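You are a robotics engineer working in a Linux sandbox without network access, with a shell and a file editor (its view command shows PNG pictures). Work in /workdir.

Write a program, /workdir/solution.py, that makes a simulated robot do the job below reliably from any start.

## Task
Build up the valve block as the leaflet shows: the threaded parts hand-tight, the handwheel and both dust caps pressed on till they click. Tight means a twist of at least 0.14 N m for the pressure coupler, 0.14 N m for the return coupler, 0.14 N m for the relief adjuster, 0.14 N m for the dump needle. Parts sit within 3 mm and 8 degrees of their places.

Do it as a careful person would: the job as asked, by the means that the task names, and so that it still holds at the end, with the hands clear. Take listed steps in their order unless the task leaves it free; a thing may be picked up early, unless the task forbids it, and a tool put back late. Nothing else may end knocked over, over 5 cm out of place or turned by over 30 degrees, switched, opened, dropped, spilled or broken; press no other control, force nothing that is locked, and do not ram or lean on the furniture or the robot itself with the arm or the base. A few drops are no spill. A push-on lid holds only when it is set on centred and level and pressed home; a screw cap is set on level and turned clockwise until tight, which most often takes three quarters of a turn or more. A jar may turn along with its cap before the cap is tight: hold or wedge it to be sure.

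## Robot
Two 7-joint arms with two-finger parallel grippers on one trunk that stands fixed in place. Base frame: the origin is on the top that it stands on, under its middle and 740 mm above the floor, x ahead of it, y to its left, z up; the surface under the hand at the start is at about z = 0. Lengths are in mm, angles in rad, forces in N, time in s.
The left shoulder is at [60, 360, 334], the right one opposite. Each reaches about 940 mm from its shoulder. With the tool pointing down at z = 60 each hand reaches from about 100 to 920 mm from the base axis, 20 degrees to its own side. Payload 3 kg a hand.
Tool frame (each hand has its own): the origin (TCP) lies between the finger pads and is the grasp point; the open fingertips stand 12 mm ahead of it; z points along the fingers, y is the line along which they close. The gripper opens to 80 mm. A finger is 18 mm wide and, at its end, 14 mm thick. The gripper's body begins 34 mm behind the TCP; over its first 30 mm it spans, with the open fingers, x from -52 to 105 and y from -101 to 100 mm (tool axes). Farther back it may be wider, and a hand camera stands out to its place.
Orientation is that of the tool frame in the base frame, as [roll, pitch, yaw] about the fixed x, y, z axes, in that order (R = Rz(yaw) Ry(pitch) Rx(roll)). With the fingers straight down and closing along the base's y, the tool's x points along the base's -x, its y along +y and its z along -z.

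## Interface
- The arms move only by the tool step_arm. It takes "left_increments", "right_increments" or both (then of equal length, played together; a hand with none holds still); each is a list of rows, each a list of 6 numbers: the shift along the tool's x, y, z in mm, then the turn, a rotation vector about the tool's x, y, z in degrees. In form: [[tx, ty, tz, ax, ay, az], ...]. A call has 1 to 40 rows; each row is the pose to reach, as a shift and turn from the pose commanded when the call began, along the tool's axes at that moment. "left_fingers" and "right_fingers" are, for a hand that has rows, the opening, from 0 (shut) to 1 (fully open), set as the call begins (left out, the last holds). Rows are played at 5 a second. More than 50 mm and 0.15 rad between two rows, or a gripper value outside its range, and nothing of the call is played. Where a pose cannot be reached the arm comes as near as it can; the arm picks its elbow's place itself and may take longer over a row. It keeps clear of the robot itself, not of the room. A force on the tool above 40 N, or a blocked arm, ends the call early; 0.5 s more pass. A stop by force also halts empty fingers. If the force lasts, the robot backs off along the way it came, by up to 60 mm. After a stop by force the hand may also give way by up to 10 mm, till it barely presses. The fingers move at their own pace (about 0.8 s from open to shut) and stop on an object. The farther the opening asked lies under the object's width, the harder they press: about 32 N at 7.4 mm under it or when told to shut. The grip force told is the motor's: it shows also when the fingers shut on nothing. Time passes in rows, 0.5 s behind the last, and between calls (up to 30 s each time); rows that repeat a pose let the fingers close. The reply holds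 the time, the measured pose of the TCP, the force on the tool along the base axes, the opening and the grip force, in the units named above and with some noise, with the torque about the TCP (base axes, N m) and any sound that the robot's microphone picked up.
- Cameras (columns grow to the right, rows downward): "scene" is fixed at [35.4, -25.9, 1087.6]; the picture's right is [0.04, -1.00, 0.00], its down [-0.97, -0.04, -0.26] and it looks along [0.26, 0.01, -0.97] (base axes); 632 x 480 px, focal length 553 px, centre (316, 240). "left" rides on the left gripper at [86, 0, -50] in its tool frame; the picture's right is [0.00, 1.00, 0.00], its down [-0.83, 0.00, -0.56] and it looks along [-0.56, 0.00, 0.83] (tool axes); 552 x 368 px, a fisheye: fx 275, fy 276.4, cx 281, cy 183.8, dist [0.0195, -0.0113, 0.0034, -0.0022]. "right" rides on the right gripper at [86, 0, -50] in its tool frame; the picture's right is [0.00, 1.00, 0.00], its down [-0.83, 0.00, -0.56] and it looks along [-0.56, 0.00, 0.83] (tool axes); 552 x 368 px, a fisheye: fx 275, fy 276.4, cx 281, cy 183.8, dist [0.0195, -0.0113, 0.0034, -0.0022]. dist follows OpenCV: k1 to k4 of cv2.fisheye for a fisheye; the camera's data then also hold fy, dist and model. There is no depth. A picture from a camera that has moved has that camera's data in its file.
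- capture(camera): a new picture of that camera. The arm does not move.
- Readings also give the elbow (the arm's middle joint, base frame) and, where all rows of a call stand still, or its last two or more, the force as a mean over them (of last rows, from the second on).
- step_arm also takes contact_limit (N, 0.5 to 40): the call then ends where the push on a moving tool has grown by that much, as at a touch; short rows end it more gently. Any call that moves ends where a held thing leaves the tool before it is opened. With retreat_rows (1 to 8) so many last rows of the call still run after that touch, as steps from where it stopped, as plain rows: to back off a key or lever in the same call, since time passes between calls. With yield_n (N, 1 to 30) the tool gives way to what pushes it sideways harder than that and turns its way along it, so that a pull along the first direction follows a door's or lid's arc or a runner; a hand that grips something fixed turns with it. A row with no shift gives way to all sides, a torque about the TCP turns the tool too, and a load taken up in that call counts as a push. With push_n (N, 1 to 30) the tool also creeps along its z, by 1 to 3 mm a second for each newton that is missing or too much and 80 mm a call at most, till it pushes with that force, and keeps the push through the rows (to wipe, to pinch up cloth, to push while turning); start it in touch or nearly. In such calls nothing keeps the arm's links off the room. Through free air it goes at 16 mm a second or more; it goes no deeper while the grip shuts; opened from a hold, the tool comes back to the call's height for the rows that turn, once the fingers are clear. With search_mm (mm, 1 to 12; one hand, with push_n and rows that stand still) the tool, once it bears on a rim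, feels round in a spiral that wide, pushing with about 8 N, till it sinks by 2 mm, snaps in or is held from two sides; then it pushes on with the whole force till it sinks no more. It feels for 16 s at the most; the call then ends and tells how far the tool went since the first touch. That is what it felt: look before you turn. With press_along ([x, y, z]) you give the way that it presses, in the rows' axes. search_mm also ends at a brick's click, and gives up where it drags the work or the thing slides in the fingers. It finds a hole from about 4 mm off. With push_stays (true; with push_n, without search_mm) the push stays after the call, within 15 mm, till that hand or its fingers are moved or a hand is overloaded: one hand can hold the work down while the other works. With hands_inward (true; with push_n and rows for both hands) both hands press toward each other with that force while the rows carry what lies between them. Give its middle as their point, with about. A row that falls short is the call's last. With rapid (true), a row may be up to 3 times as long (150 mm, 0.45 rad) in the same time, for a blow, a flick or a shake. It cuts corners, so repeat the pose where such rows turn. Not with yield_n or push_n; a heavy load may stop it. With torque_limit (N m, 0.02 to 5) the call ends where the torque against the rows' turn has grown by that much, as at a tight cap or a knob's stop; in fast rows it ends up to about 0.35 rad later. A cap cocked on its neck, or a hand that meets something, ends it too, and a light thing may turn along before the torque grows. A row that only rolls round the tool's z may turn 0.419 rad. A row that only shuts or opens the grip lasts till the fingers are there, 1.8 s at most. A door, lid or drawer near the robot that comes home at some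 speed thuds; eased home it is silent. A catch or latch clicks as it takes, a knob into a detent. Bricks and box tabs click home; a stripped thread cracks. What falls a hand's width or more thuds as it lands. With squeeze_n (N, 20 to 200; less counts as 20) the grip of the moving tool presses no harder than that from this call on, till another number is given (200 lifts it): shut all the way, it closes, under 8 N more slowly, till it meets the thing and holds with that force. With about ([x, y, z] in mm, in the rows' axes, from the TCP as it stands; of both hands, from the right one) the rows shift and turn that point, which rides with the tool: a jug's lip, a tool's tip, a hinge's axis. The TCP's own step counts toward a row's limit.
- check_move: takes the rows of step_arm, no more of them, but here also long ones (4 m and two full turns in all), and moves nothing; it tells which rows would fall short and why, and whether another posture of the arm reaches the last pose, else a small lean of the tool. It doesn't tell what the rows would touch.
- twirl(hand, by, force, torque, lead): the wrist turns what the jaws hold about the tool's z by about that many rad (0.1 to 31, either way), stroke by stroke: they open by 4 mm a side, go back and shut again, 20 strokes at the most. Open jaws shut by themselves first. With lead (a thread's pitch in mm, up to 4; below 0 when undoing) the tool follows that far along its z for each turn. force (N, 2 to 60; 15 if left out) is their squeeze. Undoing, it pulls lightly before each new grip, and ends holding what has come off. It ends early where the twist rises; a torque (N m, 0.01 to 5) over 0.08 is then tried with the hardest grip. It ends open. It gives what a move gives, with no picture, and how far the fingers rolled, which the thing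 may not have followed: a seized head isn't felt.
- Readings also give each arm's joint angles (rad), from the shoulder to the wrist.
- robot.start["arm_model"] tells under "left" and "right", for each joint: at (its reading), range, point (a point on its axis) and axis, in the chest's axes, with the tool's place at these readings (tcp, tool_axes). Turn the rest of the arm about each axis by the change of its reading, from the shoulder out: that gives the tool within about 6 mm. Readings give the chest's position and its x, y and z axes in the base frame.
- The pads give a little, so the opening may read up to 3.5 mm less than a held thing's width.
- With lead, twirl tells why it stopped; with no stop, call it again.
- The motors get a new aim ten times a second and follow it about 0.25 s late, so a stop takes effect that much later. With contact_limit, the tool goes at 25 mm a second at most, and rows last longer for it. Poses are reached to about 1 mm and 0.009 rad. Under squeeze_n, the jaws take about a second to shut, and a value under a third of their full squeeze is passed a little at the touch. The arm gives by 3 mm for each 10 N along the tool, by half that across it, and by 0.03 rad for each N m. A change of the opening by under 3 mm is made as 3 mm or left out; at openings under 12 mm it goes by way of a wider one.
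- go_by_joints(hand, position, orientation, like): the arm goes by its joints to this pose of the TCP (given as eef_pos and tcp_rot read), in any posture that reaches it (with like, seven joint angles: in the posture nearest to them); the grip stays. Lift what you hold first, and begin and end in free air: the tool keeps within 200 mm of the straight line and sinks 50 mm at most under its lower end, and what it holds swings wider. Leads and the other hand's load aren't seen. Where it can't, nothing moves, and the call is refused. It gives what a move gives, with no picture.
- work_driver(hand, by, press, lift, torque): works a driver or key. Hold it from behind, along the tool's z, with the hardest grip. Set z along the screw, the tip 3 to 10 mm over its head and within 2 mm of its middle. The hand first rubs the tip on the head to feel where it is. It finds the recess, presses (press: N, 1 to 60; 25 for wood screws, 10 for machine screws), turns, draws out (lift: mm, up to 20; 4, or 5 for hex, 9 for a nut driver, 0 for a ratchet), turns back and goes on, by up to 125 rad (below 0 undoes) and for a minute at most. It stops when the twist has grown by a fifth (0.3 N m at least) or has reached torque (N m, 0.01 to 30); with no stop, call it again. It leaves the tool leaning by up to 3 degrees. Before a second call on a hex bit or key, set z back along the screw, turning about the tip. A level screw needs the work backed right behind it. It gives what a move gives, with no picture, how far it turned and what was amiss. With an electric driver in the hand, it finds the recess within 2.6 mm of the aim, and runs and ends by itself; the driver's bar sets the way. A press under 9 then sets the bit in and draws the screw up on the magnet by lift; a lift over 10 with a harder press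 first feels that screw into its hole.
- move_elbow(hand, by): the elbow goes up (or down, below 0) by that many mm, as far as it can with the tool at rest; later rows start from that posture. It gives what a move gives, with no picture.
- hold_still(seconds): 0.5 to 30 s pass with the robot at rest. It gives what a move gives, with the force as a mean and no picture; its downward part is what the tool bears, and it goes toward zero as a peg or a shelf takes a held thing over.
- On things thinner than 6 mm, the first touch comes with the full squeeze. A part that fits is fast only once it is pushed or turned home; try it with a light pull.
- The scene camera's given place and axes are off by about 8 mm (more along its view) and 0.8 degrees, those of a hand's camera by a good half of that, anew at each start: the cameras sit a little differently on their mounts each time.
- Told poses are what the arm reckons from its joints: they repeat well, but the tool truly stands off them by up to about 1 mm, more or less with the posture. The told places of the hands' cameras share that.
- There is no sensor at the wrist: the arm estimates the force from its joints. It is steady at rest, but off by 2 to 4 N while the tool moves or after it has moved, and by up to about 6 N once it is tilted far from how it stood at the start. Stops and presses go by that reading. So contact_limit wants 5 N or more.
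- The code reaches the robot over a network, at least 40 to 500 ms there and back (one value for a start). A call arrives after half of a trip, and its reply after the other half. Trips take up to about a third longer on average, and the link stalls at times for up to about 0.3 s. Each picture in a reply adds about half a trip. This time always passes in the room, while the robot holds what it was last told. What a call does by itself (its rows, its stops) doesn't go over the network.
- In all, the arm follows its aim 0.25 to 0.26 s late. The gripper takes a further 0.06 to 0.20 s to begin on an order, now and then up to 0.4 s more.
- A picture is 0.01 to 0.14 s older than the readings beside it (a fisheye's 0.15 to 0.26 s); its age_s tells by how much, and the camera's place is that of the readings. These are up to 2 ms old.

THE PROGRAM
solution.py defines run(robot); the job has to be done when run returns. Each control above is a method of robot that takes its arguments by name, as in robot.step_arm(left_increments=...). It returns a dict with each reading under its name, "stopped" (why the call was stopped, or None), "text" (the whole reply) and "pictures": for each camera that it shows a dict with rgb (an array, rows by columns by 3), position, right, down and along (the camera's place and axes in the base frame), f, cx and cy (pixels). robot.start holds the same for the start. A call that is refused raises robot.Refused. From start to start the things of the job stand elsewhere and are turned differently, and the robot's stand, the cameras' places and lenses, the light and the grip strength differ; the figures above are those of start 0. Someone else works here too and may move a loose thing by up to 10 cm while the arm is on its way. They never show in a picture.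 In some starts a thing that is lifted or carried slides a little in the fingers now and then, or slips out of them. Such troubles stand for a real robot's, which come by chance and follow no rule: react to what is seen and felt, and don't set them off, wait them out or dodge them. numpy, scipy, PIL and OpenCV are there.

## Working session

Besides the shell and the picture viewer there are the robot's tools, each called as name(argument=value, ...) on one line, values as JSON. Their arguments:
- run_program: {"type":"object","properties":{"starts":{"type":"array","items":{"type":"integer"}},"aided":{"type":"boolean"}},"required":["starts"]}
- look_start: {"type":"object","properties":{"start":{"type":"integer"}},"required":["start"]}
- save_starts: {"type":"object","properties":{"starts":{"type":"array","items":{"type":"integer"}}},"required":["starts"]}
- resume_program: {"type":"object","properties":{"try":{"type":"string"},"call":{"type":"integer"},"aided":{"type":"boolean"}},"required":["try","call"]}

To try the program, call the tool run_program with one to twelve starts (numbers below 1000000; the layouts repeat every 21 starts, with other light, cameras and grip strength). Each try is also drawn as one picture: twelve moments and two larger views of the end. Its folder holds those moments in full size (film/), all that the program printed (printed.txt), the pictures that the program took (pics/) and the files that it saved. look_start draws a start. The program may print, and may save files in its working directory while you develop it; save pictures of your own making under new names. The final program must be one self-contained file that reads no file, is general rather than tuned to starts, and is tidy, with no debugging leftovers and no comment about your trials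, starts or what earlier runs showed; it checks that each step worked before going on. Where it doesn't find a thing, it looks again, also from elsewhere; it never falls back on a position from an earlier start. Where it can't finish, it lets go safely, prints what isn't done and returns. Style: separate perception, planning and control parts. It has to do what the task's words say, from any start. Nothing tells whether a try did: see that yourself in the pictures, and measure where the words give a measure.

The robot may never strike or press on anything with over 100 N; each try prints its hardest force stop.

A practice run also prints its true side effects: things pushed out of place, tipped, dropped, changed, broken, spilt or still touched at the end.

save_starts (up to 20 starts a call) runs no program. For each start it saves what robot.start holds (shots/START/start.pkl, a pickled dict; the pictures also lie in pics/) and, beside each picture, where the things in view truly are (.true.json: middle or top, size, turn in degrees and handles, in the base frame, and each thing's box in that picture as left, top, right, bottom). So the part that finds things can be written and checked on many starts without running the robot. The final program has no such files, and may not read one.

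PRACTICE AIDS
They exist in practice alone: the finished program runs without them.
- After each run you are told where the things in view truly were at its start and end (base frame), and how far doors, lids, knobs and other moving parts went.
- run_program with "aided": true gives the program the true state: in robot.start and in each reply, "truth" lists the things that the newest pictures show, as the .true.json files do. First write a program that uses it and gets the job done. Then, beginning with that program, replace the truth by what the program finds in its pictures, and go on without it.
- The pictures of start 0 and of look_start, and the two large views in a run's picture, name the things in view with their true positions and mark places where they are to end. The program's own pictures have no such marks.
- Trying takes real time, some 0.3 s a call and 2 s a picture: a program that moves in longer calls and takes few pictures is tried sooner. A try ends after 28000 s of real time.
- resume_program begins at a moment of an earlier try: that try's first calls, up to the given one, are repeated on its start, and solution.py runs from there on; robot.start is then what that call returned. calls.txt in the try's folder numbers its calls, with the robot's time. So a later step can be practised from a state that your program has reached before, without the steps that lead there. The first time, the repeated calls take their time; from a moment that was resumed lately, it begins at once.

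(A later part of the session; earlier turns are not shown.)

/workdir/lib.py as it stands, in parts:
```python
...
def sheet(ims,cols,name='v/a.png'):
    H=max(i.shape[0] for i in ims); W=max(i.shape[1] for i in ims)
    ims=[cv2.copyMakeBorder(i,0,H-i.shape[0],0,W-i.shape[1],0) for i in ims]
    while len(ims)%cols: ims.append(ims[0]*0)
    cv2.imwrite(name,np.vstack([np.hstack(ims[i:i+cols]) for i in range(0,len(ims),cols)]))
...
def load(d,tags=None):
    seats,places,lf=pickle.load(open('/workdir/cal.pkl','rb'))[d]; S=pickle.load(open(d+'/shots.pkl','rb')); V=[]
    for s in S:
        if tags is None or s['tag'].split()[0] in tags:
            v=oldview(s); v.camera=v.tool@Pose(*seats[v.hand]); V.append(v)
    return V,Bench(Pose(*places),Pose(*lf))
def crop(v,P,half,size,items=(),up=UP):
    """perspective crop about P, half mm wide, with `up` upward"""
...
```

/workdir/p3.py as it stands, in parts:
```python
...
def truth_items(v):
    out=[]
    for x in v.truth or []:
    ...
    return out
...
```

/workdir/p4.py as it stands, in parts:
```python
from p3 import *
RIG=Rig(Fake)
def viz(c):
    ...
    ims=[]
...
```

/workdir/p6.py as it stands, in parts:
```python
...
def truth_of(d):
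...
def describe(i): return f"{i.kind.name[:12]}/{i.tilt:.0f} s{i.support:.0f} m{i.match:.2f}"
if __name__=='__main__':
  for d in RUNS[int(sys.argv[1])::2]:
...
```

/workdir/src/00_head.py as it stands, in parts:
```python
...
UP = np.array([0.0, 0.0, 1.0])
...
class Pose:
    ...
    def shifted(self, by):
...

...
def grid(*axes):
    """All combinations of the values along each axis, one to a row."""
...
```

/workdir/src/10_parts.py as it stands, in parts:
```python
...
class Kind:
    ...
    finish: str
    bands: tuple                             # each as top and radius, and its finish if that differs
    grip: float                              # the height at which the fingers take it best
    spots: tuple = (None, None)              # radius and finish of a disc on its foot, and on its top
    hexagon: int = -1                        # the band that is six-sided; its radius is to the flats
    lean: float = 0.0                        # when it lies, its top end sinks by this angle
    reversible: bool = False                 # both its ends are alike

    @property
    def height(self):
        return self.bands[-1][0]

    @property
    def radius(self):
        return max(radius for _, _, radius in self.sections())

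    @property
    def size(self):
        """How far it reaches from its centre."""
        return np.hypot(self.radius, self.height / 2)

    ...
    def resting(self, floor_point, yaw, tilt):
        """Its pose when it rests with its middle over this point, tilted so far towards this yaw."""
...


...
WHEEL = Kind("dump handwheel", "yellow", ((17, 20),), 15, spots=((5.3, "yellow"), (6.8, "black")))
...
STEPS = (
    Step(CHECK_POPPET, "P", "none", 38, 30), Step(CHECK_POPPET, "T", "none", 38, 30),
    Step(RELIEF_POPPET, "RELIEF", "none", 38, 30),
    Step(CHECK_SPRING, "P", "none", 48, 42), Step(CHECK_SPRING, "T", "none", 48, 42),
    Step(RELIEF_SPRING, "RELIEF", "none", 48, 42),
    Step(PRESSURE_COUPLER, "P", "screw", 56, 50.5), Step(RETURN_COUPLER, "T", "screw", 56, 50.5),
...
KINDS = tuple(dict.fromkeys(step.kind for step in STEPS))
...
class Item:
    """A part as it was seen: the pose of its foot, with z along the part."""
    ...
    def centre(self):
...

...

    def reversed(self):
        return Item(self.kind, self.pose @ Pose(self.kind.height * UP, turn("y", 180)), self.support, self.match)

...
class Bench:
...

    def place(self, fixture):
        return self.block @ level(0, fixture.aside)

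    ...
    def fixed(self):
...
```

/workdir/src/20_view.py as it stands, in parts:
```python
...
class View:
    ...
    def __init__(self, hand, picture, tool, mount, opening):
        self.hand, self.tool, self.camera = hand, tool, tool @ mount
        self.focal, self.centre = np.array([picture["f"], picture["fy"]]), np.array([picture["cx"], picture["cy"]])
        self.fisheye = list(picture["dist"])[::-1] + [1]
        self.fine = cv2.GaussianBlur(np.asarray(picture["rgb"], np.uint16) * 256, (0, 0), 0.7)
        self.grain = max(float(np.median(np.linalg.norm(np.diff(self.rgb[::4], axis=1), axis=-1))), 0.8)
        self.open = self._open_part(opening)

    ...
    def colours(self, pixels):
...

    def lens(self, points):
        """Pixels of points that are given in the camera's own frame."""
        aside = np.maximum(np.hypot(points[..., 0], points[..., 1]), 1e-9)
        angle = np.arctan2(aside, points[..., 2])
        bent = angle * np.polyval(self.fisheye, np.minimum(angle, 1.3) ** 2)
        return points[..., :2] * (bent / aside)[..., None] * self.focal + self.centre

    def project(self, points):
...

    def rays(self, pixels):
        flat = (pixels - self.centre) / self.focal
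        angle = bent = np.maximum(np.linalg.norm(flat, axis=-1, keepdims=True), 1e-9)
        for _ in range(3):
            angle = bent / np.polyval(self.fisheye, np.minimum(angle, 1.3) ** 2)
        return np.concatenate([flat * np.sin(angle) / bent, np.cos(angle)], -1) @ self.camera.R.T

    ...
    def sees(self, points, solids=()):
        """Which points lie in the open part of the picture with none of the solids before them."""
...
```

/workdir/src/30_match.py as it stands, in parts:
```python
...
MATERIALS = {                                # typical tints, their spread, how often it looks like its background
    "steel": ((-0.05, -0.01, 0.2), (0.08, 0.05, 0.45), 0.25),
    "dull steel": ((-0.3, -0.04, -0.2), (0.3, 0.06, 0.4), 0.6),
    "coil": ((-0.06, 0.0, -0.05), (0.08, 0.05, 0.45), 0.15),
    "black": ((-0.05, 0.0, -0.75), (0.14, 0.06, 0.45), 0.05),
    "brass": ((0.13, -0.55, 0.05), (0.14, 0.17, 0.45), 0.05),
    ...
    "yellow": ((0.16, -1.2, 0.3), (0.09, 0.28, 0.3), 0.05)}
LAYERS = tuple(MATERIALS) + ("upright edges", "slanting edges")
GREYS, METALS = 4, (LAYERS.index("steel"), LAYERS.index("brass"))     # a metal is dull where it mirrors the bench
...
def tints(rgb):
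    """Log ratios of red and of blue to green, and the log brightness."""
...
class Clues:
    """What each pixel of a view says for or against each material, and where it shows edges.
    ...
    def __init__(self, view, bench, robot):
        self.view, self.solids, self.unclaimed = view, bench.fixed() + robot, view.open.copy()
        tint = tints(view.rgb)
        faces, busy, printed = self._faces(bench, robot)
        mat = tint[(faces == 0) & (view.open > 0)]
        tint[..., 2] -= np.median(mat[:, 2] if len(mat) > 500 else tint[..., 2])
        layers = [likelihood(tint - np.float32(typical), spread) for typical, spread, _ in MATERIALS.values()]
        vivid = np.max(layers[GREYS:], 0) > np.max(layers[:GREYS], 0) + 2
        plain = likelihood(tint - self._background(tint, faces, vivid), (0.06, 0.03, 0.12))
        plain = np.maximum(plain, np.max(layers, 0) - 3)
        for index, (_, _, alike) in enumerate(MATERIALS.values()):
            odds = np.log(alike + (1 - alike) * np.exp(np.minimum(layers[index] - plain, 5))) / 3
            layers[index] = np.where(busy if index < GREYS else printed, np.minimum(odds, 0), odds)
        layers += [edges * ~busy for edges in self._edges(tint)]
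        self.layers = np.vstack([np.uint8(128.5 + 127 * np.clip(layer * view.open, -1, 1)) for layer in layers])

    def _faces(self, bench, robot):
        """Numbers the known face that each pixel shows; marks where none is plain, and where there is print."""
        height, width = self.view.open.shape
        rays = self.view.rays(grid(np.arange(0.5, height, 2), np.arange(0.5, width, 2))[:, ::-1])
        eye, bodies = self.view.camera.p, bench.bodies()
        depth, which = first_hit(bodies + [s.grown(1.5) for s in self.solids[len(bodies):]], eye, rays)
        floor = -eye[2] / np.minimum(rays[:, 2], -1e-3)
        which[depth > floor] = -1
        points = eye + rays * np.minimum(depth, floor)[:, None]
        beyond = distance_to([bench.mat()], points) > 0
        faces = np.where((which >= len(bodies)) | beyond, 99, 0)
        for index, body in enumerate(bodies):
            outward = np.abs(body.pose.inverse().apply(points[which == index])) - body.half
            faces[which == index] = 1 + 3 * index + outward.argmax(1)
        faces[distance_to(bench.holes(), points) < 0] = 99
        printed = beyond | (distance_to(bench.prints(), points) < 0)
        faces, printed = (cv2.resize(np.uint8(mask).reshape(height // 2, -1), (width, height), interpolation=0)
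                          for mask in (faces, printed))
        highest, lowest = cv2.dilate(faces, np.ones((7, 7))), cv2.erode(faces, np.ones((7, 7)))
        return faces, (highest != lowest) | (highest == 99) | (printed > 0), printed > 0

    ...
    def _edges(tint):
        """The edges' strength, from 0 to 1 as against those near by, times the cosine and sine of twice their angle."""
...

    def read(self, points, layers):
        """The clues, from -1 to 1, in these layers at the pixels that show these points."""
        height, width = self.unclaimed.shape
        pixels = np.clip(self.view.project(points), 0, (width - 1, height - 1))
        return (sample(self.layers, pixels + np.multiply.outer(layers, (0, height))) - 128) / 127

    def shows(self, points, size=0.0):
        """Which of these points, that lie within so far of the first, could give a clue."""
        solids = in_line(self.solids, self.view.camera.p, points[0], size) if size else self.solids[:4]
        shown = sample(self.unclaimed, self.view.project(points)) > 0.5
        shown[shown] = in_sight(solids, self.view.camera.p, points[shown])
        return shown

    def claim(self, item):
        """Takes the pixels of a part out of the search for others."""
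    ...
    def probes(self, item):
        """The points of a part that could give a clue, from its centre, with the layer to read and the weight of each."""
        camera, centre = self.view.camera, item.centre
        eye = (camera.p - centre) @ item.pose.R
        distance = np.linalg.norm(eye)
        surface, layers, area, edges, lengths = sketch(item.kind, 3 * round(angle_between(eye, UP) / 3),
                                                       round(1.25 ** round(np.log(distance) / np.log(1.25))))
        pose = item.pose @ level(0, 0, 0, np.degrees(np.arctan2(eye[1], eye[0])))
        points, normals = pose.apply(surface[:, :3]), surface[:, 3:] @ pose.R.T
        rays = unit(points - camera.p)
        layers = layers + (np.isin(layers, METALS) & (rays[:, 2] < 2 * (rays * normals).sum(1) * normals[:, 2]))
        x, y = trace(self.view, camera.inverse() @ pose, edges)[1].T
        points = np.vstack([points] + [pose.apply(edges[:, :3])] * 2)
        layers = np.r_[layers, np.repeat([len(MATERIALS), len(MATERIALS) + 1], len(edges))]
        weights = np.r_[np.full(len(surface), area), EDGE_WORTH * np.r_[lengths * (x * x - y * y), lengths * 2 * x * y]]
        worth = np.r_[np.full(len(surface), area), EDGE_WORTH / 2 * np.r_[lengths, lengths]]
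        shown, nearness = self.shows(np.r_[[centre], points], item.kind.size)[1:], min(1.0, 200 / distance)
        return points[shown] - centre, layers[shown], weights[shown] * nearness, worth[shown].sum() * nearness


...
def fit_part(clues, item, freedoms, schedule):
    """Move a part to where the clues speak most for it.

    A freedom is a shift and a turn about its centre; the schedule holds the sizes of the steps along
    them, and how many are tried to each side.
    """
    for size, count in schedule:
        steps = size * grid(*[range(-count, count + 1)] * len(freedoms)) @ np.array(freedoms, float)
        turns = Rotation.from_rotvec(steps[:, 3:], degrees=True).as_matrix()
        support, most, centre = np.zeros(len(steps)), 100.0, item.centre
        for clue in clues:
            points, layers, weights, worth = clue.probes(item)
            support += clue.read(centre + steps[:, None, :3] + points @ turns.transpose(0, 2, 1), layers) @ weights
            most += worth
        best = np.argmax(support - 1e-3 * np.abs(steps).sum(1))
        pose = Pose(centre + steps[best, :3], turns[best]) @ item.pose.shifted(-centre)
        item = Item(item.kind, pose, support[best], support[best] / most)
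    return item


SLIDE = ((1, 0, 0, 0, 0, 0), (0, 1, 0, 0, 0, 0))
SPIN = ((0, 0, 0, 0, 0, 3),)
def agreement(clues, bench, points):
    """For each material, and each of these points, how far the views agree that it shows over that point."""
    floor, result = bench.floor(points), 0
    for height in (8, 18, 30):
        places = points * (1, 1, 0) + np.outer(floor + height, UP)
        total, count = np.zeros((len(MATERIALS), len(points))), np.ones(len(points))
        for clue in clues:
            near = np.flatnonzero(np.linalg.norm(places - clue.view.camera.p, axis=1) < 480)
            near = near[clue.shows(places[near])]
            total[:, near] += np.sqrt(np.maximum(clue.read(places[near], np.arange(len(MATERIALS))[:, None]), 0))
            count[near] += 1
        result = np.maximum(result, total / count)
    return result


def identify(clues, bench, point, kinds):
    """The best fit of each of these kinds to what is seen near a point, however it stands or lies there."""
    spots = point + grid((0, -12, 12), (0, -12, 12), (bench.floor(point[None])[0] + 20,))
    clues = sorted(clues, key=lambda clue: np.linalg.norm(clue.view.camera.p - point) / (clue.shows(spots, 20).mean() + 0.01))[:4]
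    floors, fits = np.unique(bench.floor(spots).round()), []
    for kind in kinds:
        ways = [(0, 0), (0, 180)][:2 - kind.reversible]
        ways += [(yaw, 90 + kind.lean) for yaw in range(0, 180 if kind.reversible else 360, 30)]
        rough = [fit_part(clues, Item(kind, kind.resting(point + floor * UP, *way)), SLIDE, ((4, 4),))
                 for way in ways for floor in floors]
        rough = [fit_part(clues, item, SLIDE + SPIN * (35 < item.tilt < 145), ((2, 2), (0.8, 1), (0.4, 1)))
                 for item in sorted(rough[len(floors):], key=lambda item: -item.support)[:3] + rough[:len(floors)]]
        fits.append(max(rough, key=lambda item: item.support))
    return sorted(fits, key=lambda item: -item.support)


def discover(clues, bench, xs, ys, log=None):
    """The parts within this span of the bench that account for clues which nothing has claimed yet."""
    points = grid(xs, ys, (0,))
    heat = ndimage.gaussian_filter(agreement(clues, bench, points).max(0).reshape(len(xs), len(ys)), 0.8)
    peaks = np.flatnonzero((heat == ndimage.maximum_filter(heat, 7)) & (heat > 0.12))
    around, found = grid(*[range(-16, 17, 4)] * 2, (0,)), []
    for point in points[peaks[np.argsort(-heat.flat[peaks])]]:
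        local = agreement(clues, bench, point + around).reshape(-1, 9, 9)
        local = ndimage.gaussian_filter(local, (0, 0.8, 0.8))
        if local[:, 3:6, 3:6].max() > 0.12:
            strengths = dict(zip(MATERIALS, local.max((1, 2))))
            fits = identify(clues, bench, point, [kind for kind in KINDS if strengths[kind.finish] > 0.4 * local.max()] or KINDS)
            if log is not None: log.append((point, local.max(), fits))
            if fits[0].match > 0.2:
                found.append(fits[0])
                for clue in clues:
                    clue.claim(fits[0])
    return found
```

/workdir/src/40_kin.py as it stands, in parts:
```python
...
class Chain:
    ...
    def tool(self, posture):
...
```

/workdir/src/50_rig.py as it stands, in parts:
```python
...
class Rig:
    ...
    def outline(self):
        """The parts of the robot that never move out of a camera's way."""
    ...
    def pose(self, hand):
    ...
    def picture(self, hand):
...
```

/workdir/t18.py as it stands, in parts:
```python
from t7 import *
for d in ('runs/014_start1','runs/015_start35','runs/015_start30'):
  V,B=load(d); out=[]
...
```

```bash
cd /workdir; python - <<'EOF'
s=open('/workdir/src/30_match.py').read()
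s=s.replace("return faces, (highest != lowest) | (highest == 99) | (printed > 0), printed > 0","return faces, (highest != lowest) | (highest == 99), printed > 0")
s=s.replace('''        layers += [edges * ~busy for edges in self._edges(tint)]
''','''        layers += [edges * ~busy for edges in self._edges(tint)] + [~busy]
''').replace('("upright edges", "slanting edges")','("upright edges", "slanting edges", "plain")')
s=s.replace('''        shown, nearness = self.shows(np.r_[[centre], points], item.kind.size)[1:], min(1.0, 200 / distance)
''','''        shown, nearness = self.shows(np.r_[[centre], points], item.kind.size)[1:], min(1.0, 200 / distance)
        worth *= np.maximum(self.read(points, LAYERS.index("plain")), np.where((GREYS <= layers) & (layers < len(MATERIALS)), 1, 0.2))
''')
s=s.replace("ways = [(0, 0), (0, 180)][:2 - kind.reversible]","ways = [(0, 0), (0, 180)][:1 + (kind.height < 2.5 * kind.radius)]")
open('/workdir/src/30_match.py','w').write(s)
EOF
cat > p7.py <<'EOF'
from p6 import *
import cProfile,pstats
d='runs/015_start29'; V,B=load(d,('survey','calib')); T=truth_of(d)
C=[Clues(v,B,RIG.outline()) for v in V]
x=[i for i in T if i.kind is WHEEL][0]
cs=sorted([c for c in C if c.view.sees(x.centre[None]+UP*10)[0]],key=lambda c:np.linalg.norm(c.view.camera.p-x.centre))[:3]
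for it in (x,Item(WHEEL,WHEEL.resting(x.centre*(1,1,0),0,180))):
  for c in cs:
    p,l,w,_=c.probes(it); r=c.read(p+it.centre,l); print(round(it.tilt),{LAYERS[k]:(round((r*w)[l==k].sum()),int((l==k).sum())) for k in np.unique(l)},tints(c.view.colours(c.view.project(x.centre[None]+8.5*UP))))
pr=cProfile.Profile(); pr.enable(); log=[]
F=discover(C,B,B.block.p[0]+np.arange(-290,330,4.),B.block.p[1]+np.arange(-600,600,4.),log); pr.disable()
pstats.Stats(pr).sort_stats('cumtime').print_stats(22)
print([(round(float(h),2),len(f),round(float(f[0].match),2)) for p,h,f in log])
EOF
OMP_NUM_THREADS=1 python p7.py | cut -c1-900
```

```text
0 {'black': (-18, 24), 'yellow': (859, 182), 'upright edges': (162, 99), 'slanting edges': (160, 99)} [[-0.    0.02  4.48]]
0 {'black': (-12, 14), 'yellow': (684, 188), 'upright edges': (139, 103), 'slanting edges': (152, 103)} [[-0.01  0.01  4.24]]
0 {'black': (-17, 12), 'yellow': (602, 180), 'upright edges': (79, 103), 'slanting edges': (160, 103)} [[ 0.02 -0.05  4.2 ]]
180 {'yellow': (836, 206), 'upright edges': (156, 95), 'slanting edges': (153, 95)} [[-0.    0.02  4.48]]
180 {'yellow': (662, 202), 'upright edges': (133, 99), 'slanting edges': (148, 99)} [[-0.01  0.01  4.24]]
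180 {'yellow': (600, 192), 'upright edges': (70, 99), 'slanting edges': (147, 99)} [[ 0.02 -0.05  4.2 ]]
         17146196 function calls (17141732 primitive calls) in 95.843 seconds

   Ordered by: cumulative time
   List reduced from 223 to 22 due to restriction <22>

   ncalls  tottime  percall  cumtime  percall filename:lineno(function)
        1    0.006    0.006   95.903   95.903 /workdir/src/30_match.py:240(discover)
       48    0.108    0.002   91.690    1.910 /workdir/src/30_match.py:224(identify)
     3912    8.294    0.002   90.357    0.023 /workdir/src/30_match.py:185(fit_part)
    50815    2.088    0.000   42.288    0.001 /workdir/src/30_match.py:135(read)
    22664    3.625    0.000   42.021    0.002 /workdir/src/30_match.py:156(probes)
    81892    5.705    0.000   32.693    0.000 /workdir/src/20_view.py:43(project)
   127220   24.515    0.000   29.092    0.000 /workdir/src/20_view.py:36(lens)
    29639    0.697    0.000   14.455    0.000 /workdir/src/30_match.py:141(shows)
    33145    0.407    0.000    7.188    0.000 /workdir/src/00_head.py:136(in_sight)
     2514    0.761    0.000    6.982    0.003 /workdir/src/30_match.py:34(sketch)
    35814    6.054    0.000    6.320    0.000 /workdir/src/00_head.py:116(first_hit)
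    81446    0.936    0.000    4.865    0.000 /workdir/src/20_view.py:11(sample)
    50815    0.083    0.000    4.856    0.000 {method 'clip' of 'numpy.ndarray' objects}
    25144    0.816    0.000    4.737    0.000 /workdir/src/30_match.py:177(in_line)
   172969    1.146    0.000    3.516    0.000 /workdir/src/00_head.py:37(unit)
    22664    0.491    0.000    3.386    0.000 /workdir/src/20_view.py:101(trace)


[(0.92, 1, 0.75), (0.89, 3, 0.78), (0.88, 7, 0.68), (0.87, 6, 0.79), (0.85, 5, 0.42), (0.81, 2, 0.67), (0.83, 2, 0.75), (0.8, 5, 0.57), (0.8, 5, 0.57), (0.77, 5, 0.48), (0.75, 2, 0.54), (0.55, 5, 0.39), (0.41, 5, 0.34), (0.32, 5, -0.01), (0.32, 5, -0.01), (0.31, 4, -0.06), (0.23, 4, 0.07), (0.25, 1, -0.55), (0.21, 5, -0.04), (0.19, 4, -0.1), (0.2, 5, 0.12), (0.2, 5, 0.12), (0.23, 5, 0.03), (0.13, 4, -0.13), (0.16, 4, 0.0), (0.14, 4, 0.06), (0.16, 5, -0.07), (0.17, 5, -0.01), (0.16, 5, 0.1), (0.16, 5, -0.09), (0.15, 5, 0.0), (0.15, 5, -0.1), (0.14, 5, 0.01), (0.14, 5, -0.11), (0.14, 2, 0.0), (0.14, 4, -0.09), (0.13, 5, -0.04), (0.14, 4, -0.07), (0.13, 5, -0.06), (0.13, 4, -0.09), (0.13, 4, -0.08), (0.13, 5, -0.11), (0.14, 5, -0.1), (0.13, 4, -0.12), (0.12, 5, -0.05), (0.12, 4, -0.11), (0.12, 4, -0.08), (0.12, 4, -0.09)]
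```

```bash
cd /workdir; python - <<'EOF'
s=open('/workdir/src/20_view.py').read()
a=s.index('    def lens(self'); b=s.index('    def rays(')
s=s[:a]+'''    def _stretch(self, angle):
        """How much farther from the picture's middle the lens puts a ray than its angle alone would."""
        square, (k1, k2, k3, k4) = np.minimum(angle * angle, 1.7), self.fisheye
        return 1 + square * (k1 + square * (k2 + square * (k3 + square * k4)))

    def lens(self, points):
        """Pixels of points that are given in the camera's own frame."""
        x, y, z = points[..., 0], points[..., 1], points[..., 2]
        aside = np.sqrt(x * x + y * y + 1e-9)
        angle = np.arctan2(aside, z)
        scale, pixels = angle * self._stretch(angle) / aside, np.empty(x.shape + (2,), x.dtype)
        pixels[..., 0] = x * scale * self.focal[0] + self.centre[0]
        pixels[..., 1] = y * scale * self.focal[1] + self.centre[1]
        return pixels

    def project(self, points):
        return self.lens(np.float32(points @ self.camera.R) - np.float32(self.camera.p @ self.camera.R))

'''+s[b:]
s=s.replace('angle = bent / np.polyval(self.fisheye, np.minimum(angle, 1.3) ** 2)','angle = bent / self._stretch(angle)')
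s=s.replace('''        self.focal, self.centre = np.array([picture["f"], picture["fy"]]), np.array([picture["cx"], picture["cy"]])
        self.fisheye = list(picture["dist"])[::-1] + [1]
''','''        self.focal, self.centre = np.float32([picture["f"], picture["fy"]]), np.float32([picture["cx"], picture["cy"]])
        self.fisheye = np.float32(picture["dist"])
''')
open('/workdir/src/20_view.py','w').write(s)
s=open('/workdir/src/30_match.py').read()
a=s.index('    def read(self'); b=s.index('    def shows(')
s=s[:a]+'''    def read(self, pixels, layers):
        """The clues, from -1 to 1, in these layers at these pixels."""
        height = len(self.unclaimed)
        rows = np.minimum(np.maximum(pixels[..., 1], 0), height - 1) + np.float32(layers * height)
        columns = np.ascontiguousarray(np.broadcast_to(pixels[..., 0], rows.shape))
        if not rows.size:
            return rows
        return (cv2.remap(self.layers, columns, rows, cv2.INTER_LINEAR, borderValue=128).reshape(rows.shape) - np.float32(128)) / 127

'''+s[b:]
s=s.replace('self.read(points, LAYERS.index("plain"))','self.read(self.view.project(points), LAYERS.index("plain"))')
s=s.replace('''            support += clue.read(centre + steps[:, None, :3] + points @ turns.transpose(0, 2, 1), layers) @ weights
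''','''            camera = clue.view.camera
            local = np.float32(camera.R.T @ turns) @ np.float32(points.T)
            local += np.float32((centre + steps[:, :3] - camera.p) @ camera.R)[..., None]
            support += clue.read(clue.view.lens(local.transpose(0, 2, 1)), layers) @ np.float32(weights)
''')
s=s.replace('clue.read(places[near], np.arange','clue.read(clue.view.project(places[near]), np.arange')
s=s.replace('"black": ((-0.05, 0.0, -0.75), (0.14, 0.06, 0.45), 0.05)','"black": ((-0.04, 0.0, -0.5), (0.1, 0.05, 0.6), 0.05)')
a=s.index('def identify(')
s=s[:a]+'''def identify(clues, bench, point, kinds):
    """The best fit of each of these kinds to what is seen near a point, however it stands or lies there."""
    spots = point + grid((0, -12, 12), (0, -12, 12), (bench.floor(point[None])[0] + 20,))
    clues = sorted(clues, key=lambda clue: np.linalg.norm(clue.view.camera.p - point) / (clue.shows(spots, 20).mean() + 0.01))[:4]
    floors = np.unique(bench.floor(spots).round())

    def best_of(kind, ways):
        rough = [fit_part(clues[:3], Item(kind, kind.resting(point + floor * UP, *way)), SLIDE, ((4, 4),))
                 for way in ways for floor in floors]
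        return max((fit_part(clues, item, SLIDE + SPIN * item.lies, ((2, 2), (0.8, 1), (0.4, 1)))
                    for item in sorted(rough, key=lambda item: -item.support)[:2]), key=lambda item: item.support)

    fits = [best_of(kind, [(0, 0)]) for kind in kinds]
    if max(fits, key=lambda item: item.support).match < 0.65:
        fits += [best_of(kind, [(yaw, 90 + kind.lean) for yaw in range(0, 360 - 180 * kind.reversible, 30)]) for kind in kinds]
    return sorted(fits, key=lambda item: -item.support)


def discover(clues, bench, xs, ys, log=None):
    """Adds to the bench's loose parts those in this span that account for clues which nothing has claimed yet."""
    points = grid(xs, ys, (0,))
    heat = ndimage.gaussian_filter(agreement(clues, bench, points).max(0).reshape(len(xs), len(ys)), 0.8)
    peaks = np.flatnonzero((heat == ndimage.maximum_filter(heat, 7)) & (heat > 0.12))
    around = grid(*[range(-16, 17, 4)] * 2, (0,))
    for point in points[peaks[np.argsort(-heat.flat[peaks])]]:
        if not bench.missing():
            break
        local = ndimage.gaussian_filter(agreement(clues, bench, point + around).reshape(-1, 9, 9), (0, 0.8, 0.8))
        if local[:, 3:6, 3:6].max() > 0.12:
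            strengths = dict(zip(MATERIALS, local.max((1, 2))))
            kinds = [kind for kind in KINDS if strengths[kind.finish] > 0.4 * local.max()]
            fits = identify(clues, bench, point, kinds or KINDS)
            if log is not None: log.append((point, local.max(), fits))
            if fits[0].match > 0.2:
                bench.loose.append(fits[0])
                for clue in clues:
                    clue.claim(fits[0])
'''
open('/workdir/src/30_match.py','w').write(s)
s=open('/workdir/src/10_parts.py').read()
s=s.replace('''    def reversed(self):''','''    @property
    def lies(self):
        return 35 < self.tilt < 145

    def reversed(self):''')
s=s.replace('''    def place(self, fixture):''','''    def missing(self):
        """The kinds of which fewer are known than the job takes."""
        known = [item.kind for item in self.loose + self.fitted]
        return [kind for kind in KINDS if known.count(kind) < sum(step.kind is kind for step in STEPS)]

    def place(self, fixture):''')
open('/workdir/src/10_parts.py','w').write(s)
EOF
export OMP_NUM_THREADS=1; (python p6.py 0 > o1.txt 2>&1 &  python p6.py 1 > o2.txt 2>&1; wait); cat o1.txt o2.txt | sed 's/np.float64//g;s/array//g' | cut -c1-200 | head -90
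```

```text
014_start1 33 69 t 5.6 44.2
   BAD [-30.  84.] 0.39 ['check spring/0 s323 m0.16', 'check spring/90 s137 m0.13'] true check spring 0 1
   missing ['check spring'] min match 0.25 max err 1.4 rejected [(0.07), (0.09), (0.1)]
015_start21 33 13 t 4.9 11.1
   missing [] min match 0.33 max err 0.9 rejected []
015_start29 31 13 t 7.0 16.7
   missing [] min match 0.34 max err 0.7 rejected []
015_start32 31 13 t 6.1 15.7
   missing [] min match 0.24 max err 1.1 rejected []
015_start34 32 13 t 6.2 14.1
   missing [] min match 0.35 max err 1.2 rejected []
015_start36 30 14 t 5.5 13.8
   missing [] min match 0.39 max err 2.4 rejected [(0.12)]
015_start40 33 13 t 6.8 14.1
   missing [] min match 0.39 max err 1.2 rejected []
014_start10 33 13 t 5.6 14.5
   missing [] min match 0.36 max err 1.0 rejected []
015_start25 31 13 t 5.4 12.5
   missing [] min match 0.25 max err 1.0 rejected []
015_start30 32 13 t 5.4 10.8
   missing [] min match 0.34 max err 0.8 rejected []
015_start33 32 13 t 5.0 10.5
   missing [] min match 0.39 max err 1.3 rejected []
015_start35 27 13 t 4.3 12.2
   missing [] min match 0.32 max err 0.9 rejected []
015_start38 34 13 t 7.1 13.2
   missing [] min match 0.31 max err 1.5 rejected []
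015_start41 33 13 t 7.0 15.3
   missing [] min match 0.27 max err 1.1 rejected []
```

```bash
cd /workdir; cat > p8.py <<'EOF'
from p6 import *
def panel(c,it,size=230,half=32):
    v=c.view; raw=v.raw; a=viz(c); out=[]
    p,l,w,worth=c.probes(it); r=c.read(v.project(p+it.centre),l); e=l>=len(MATERIALS)
    for k,im in enumerate(a):
        v.raw=np.ascontiguousarray(im[...,::-1]); out.append(crop(v,it.centre,half,size,[(p[e]+it.centre,(0,0,255))] if k==2 else []))
    v.raw=raw; cv2.putText(out[1],'%.0f+%.0f/%.0f'%((r*w)[~e].sum(),(r*w)[e].sum(),worth),(3,14),0,0.5,(0,255,255))
    return np.vstack(out)
if __name__=='__main__':
  ims=[]
  for d,xy in (('runs/014_start1',(-30,84)),('runs/015_start32',(66,44))):
    V,B=load(d,('survey','calib','close')); T=truth_of(d); it=min(T,key=lambda i:np.linalg.norm((i.centre-B.block.p)[:2]-xy))
    V=sorted([v for v in V if v.sees(it.centre[None]+UP*10,B.fixed())[0]],key=lambda v:np.linalg.norm(v.camera.p-it.centre))[:7]
    ims+=[panel(Clues(v,B,RIG.outline()),it) for v in V]
  sheet(ims,7)
EOF
OMP_NUM_THREADS=1 python p8.py
```

```text
(no output)
```

View /workdir/v/a.png

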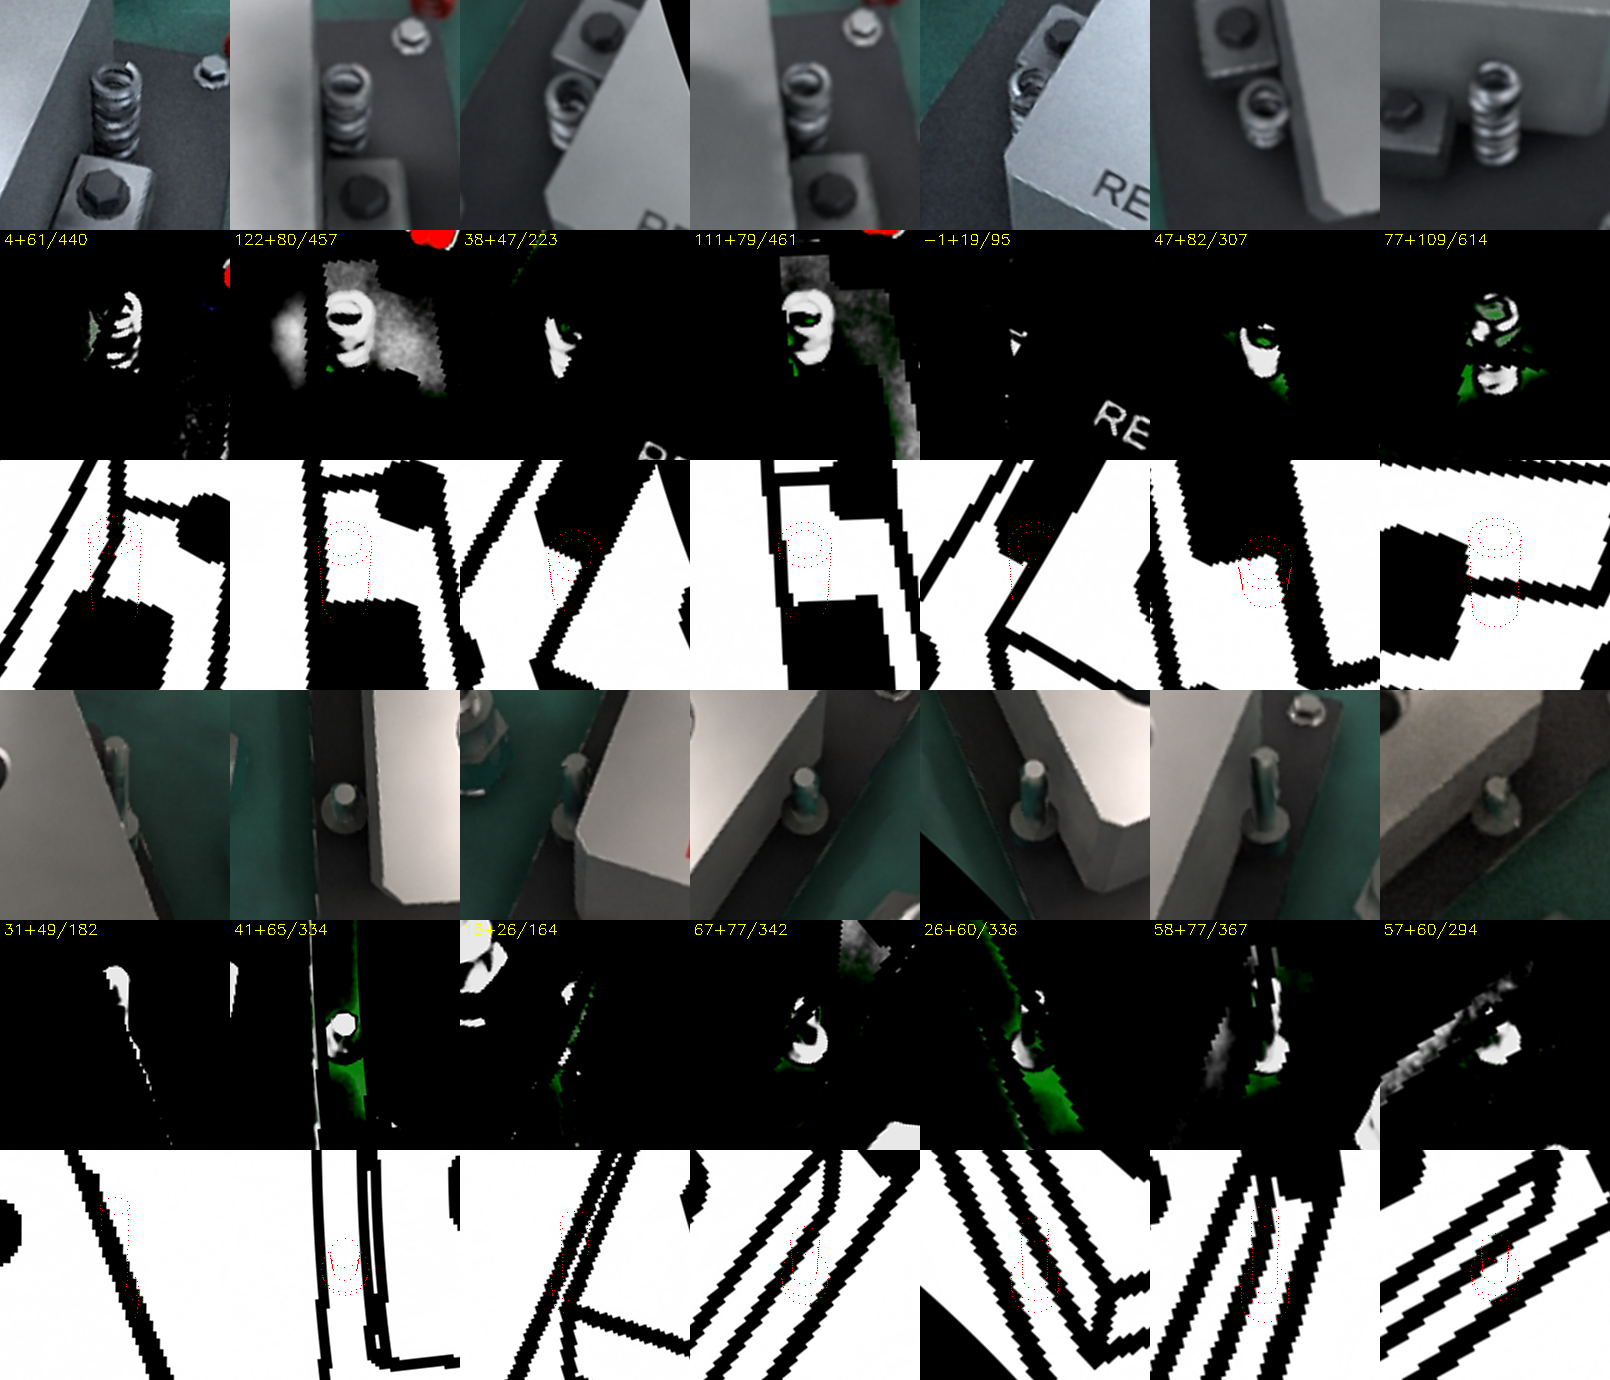

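```bash
cd /workdir; sed -i 's/"coil": ((-0.06, 0.0, -0.05), (0.08, 0.05, 0.45), 0.15)/"coil": ((-0.06, 0.0, -0.05), (0.08, 0.05, 0.5), 0.3)/' src/30_match.py
cat > p9.py <<'EOF'
from p8 import *
R={}
for d in RUNS[int(sys.argv[1])::2]:
    V,B=load(d,('close','low')); st=int(d.split('start')[1]); T=sorted(truth_of(d),key=lambda i:-i.centre[1])
    for n in range(13):
        vs=[v for v in V if int(v.tag.split()[1])==n]
        if not vs: continue
        kind=BYNAME[' '.join(vs[0].tag.split()[2:])]; cl=[v for v in vs if v.tag.startswith('close')]; lo=[v for v in vs if v.tag.startswith('low')]
        for tag,views in (('close',cl),('low',lo)):
            if not views or (tag=='close' and len(views)<2): continue
            now=[i for v in views for i in truth_items(v)]; mine=[i for i in now if i.kind is kind]
            if not mine: continue
            it=min(mine,key=lambda i:np.linalg.norm(i.centre-T[n].centre)); moved=np.linalg.norm(it.centre-T[n].centre)>5
            C=[Clues(v,B,RIG.outline()) for v in views]
            for o in now:
                if np.linalg.norm(o.centre-it.centre)>5:
                    for c in C: c.claim(o)
            if tag=='close' and not moved:
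                kinds=[k for k in KINDS if k.finish in (('steel','coil','black') if kind.finish in ('steel','coil','black') else (kind.finish,))]
                fits=identify(C,B,it.centre*(1,1,0)+[3,-2,0],kinds); f=fits[0]; last=f; e=(f.centre-it.centre)
                if f.kind is not kind or abs(f.tilt-it.tilt)>20 or np.linalg.norm(e)>1.5 or f.match<0.25 or fits[1].support>0.85*f.support: print(st,n,kind.name,(it.centre-B.block.p).round(),e,[describe(x) for x in fits[:2]])
            else:
                g=last if it.lies else Item(kind,T[n].pose.shifted([1,-1,0]))
                f=fit_part(C,g,SLIDE+SPIN*g.lies,((1.5,2),(0.6,1),(0.3,1))); e=f.centre-it.centre
                if moved: print(st,n,'moved',tag,describe(f)); continue
                if np.linalg.norm(e)>1.5 or f.match<0.2: print(st,n,'LOW',kind.name,(it.centre-B.block.p).round(),e,describe(f))
                e=e@views[0].tool.R
            R.setdefault((tag,kind.name),[]).append(np.r_[e[:2],f.match])
pickle.dump(R,open(f'o{sys.argv[1]}.pkl','wb'))
EOF
cat > p10.py <<'EOF'
import pickle,numpy as np
np.set_printoptions(precision=2,suppress=True)
A,B=[pickle.load(open(f'o{i}.pkl','rb')) for i in (0,1)]
for k in sorted(A): 
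    a=np.array(A[k]+B.get(k,[])); print(k,len(a),'mean',a.mean(0),'sd',a.std(0)[:2],'min m %.2f'%a[:,2].min())
EOF
export OMP_NUM_THREADS=1; (python p9.py 0 > o1.txt 2>&1 &  python p9.py 1 > o2.txt 2>&1; wait); cat o1.txt o2.txt | sed 's/np.float64//g;s/array//g' | cut -c1-200 | head -60; python p10.py
```

```text
Traceback (most recent call last):
  File "/workdir/p9.py", line 21, in <module>
    if f.kind is not kind or abs(f.tilt-it.tilt)>20 or np.linalg.norm(e)>1.5 or f.match<0.25 or fits[1].support>0.85*f.support: print(st,n,kind.name,(it.centre-B.block.p).round(),e,[describe(x) for x 
                                                                                                ~~~~^^^
IndexError: list index out of range
Traceback (most recent call last):
  File "/workdir/p9.py", line 21, in <module>
    if f.kind is not kind or abs(f.tilt-it.tilt)>20 or np.linalg.norm(e)>1.5 or f.match<0.25 or fits[1].support>0.85*f.support: print(st,n,kind.name,(it.centre-B.block.p).round(),e,[describe(x) for x 
                                                                                                ~~~~^^^
IndexError: list index out of rangeTraceback (most recent call last):
  File "/workdir/p10.py", line 3, in <module>
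    A,B=[pickle.load(open(f'o{i}.pkl','rb')) for i in (0,1)]
                     ~~~~^^^^^^^^^^^^^^^^^^
FileNotFoundError: [Errno 2] No such file or directory: 'o0.pkl'
```

```bash
cd /workdir; sed -i 's/or fits\[1\].support>0.85\*f.support/or (len(fits)>1 and fits[1].support>0.85*f.support)/' p9.py
export OMP_NUM_THREADS=1; (python p9.py 0 > o1.txt 2>&1 &  python p9.py 1 > o2.txt 2>&1; wait); cat o1.txt o2.txt | sed 's/np.float64//g;s/array//g' | cut -c1-200 | head -60; python p10.py
```

```text
21 10 LOW pressure coupler [  41. -354.   33.] [ 1.3 -1.6  0. ] pressure cou/0 s1291 m0.61
29 7 LOW check spring [-155.   11.   16.] [1.3 1.4 0. ] check spring/0 s376 m0.46
29 9 return coupler [ 132. -121.   13.] [ 1.   -1.2   0.01] ['return coupl/97 s1827 m0.49', 'dump needle/90 s1100 m0.37']
32 7 LOW return coupler [110.  30.  28.] [1.3 0.8 0. ] return coupl/0 s655 m0.35
36 5 LOW check spring [ 29. 116.  26.] [-0.8 -2.5  0. ] check spring/0 s140 m0.30
36 11 LOW pressure coupler [ -34. -364.   33.] [1.9 0.2 0. ] pressure cou/0 s1536 m0.61
40 7 LOW relief poppet [ 71. -52.  31.] [1.9 0.2 0. ] relief poppe/0 s71 m0.31
40 9 LOW relief adjuster [   4. -134.   16.] [1.2 1.6 0. ] relief adjus/90 s683 m0.61
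40 11 LOW pressure coupler [ 107. -314.   33.] [ 1.3 -1.3  0. ] pressure cou/0 s1655 m0.59
10 9 LOW relief spring [ 69. -49.  26.] [ 1. -1.  0.] relief sprin/0 s0 m0.00
25 3 moved low dump handwhe/0 s-1200 m-0.71
25 8 relief adjuster [ -40. -104.   29.] [-1.4  0.4  0. ] ['relief adjus/0 s647 m0.23', 'check spring/0 s66 m0.06']
25 8 LOW relief adjuster [ -40. -104.   29.] [-1.4  0.8  0. ] relief adjus/0 s889 m0.62
25 9 return coupler [  19. -113.   38.] [-2.2 -0.4  0. ] ['return coupl/0 s999 m0.39', 'dump needle/0 s709 m0.34']
30 5 LOW pressure coupler [-114.   -4.   33.] [ 0.4 -2.2  0. ] pressure cou/0 s1366 m0.58
30 9 dump needle [-190. -350.   28.] [0.2 0.  0. ] ['dump needle/0 s1174 m0.52', 'return coupl/0 s1032 m0.37']
33 4 LOW relief spring [-215.   73.   16.] [-1.4  1.1  0. ] relief sprin/0 s544 m0.71
35 2 LOW check spring [171. 282.  16.] [-0.8 -1.3  0. ] check spring/0 s376 m0.46
35 8 LOW return coupler [-122. -204.   28.] [-1.4  0.8  0. ] return coupl/0 s152 m0.11
35 10 LOW dump needle [  36. -371.   28.] [1.6 0.1 0. ] dump needle/0 s503 m0.45
41 6 moved low relief sprin/0 s-521 m-0.53
('close', 'check poppet') 23 mean [0.06 0.   0.42] sd [0.48 0.47] min m 0.30
('close', 'check spring') 24 mean [ 0.12 -0.03  0.53] sd [0.46 0.52] min m 0.39
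('close', 'dump handwheel') 10 mean [0.16 0.08 0.84] sd [0.52 0.43] min m 0.81
('close', 'dump needle') 12 mean [0.   0.1  0.46] sd [0.55 0.44] min m 0.42
('close', 'pressure coupler') 13 mean [0.02 0.06 0.6 ] sd [0.56 0.26] min m 0.46
('close', 'pressure dust cap') 7 mean [-0.14 -0.17  0.86] sd [0.54 0.52] min m 0.85
('close', 'relief adjuster') 12 mean [0.03 0.03 0.59] sd [0.53 0.3 ] min m 0.23
('close', 'relief poppet') 14 mean [0.03 0.09 0.66] sd [0.45 0.27] min m 0.50
('close', 'relief spring') 13 mean [ 0.2  -0.06  0.76] sd [0.38 0.38] min m 0.57
('close', 'return coupler') 13 mean [-0.11 -0.15  0.43] sd [0.79 0.56] min m 0.39
('close', 'return dust cap') 11 mean [ 0.27 -0.07  0.86] sd [0.23 0.33] min m 0.84
('low', 'check poppet') 24 mean [-0.32 -0.22  0.38] sd [0.41 0.34] min m 0.25
('low', 'check spring') 25 mean [-0.26  0.08  0.47] sd [0.91 0.53] min m 0.30
('low', 'dump handwheel') 10 mean [-0.09 -0.11  0.79] sd [0.47 0.32] min m 0.65
('low', 'dump needle') 12 mean [-0.22 -0.12  0.46] sd [0.58 0.46] min m 0.43
('low', 'pressure coupler') 14 mean [-0.89 -0.02  0.57] sd [0.98 0.52] min m 0.38
('low', 'pressure dust cap') 10 mean [ 0.16 -0.04  0.81] sd [0.34 0.41] min m 0.80
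('low', 'relief adjuster') 12 mean [-0.44 -0.15  0.58] sd [0.73 0.58] min m 0.24
('low', 'relief poppet') 13 mean [-0.38  0.11  0.62] sd [0.63 0.46] min m 0.31
('low', 'relief spring') 13 mean [-0.6   0.04  0.66] sd [0.61 0.47] min m 0.00
('low', 'return coupler') 13 mean [-0.15 -0.23  0.35] sd [0.79 0.55] min m 0.11
('low', 'return dust cap') 9 mean [0.72 0.27 0.75] sd [0.31 0.49] min m 0.69
```

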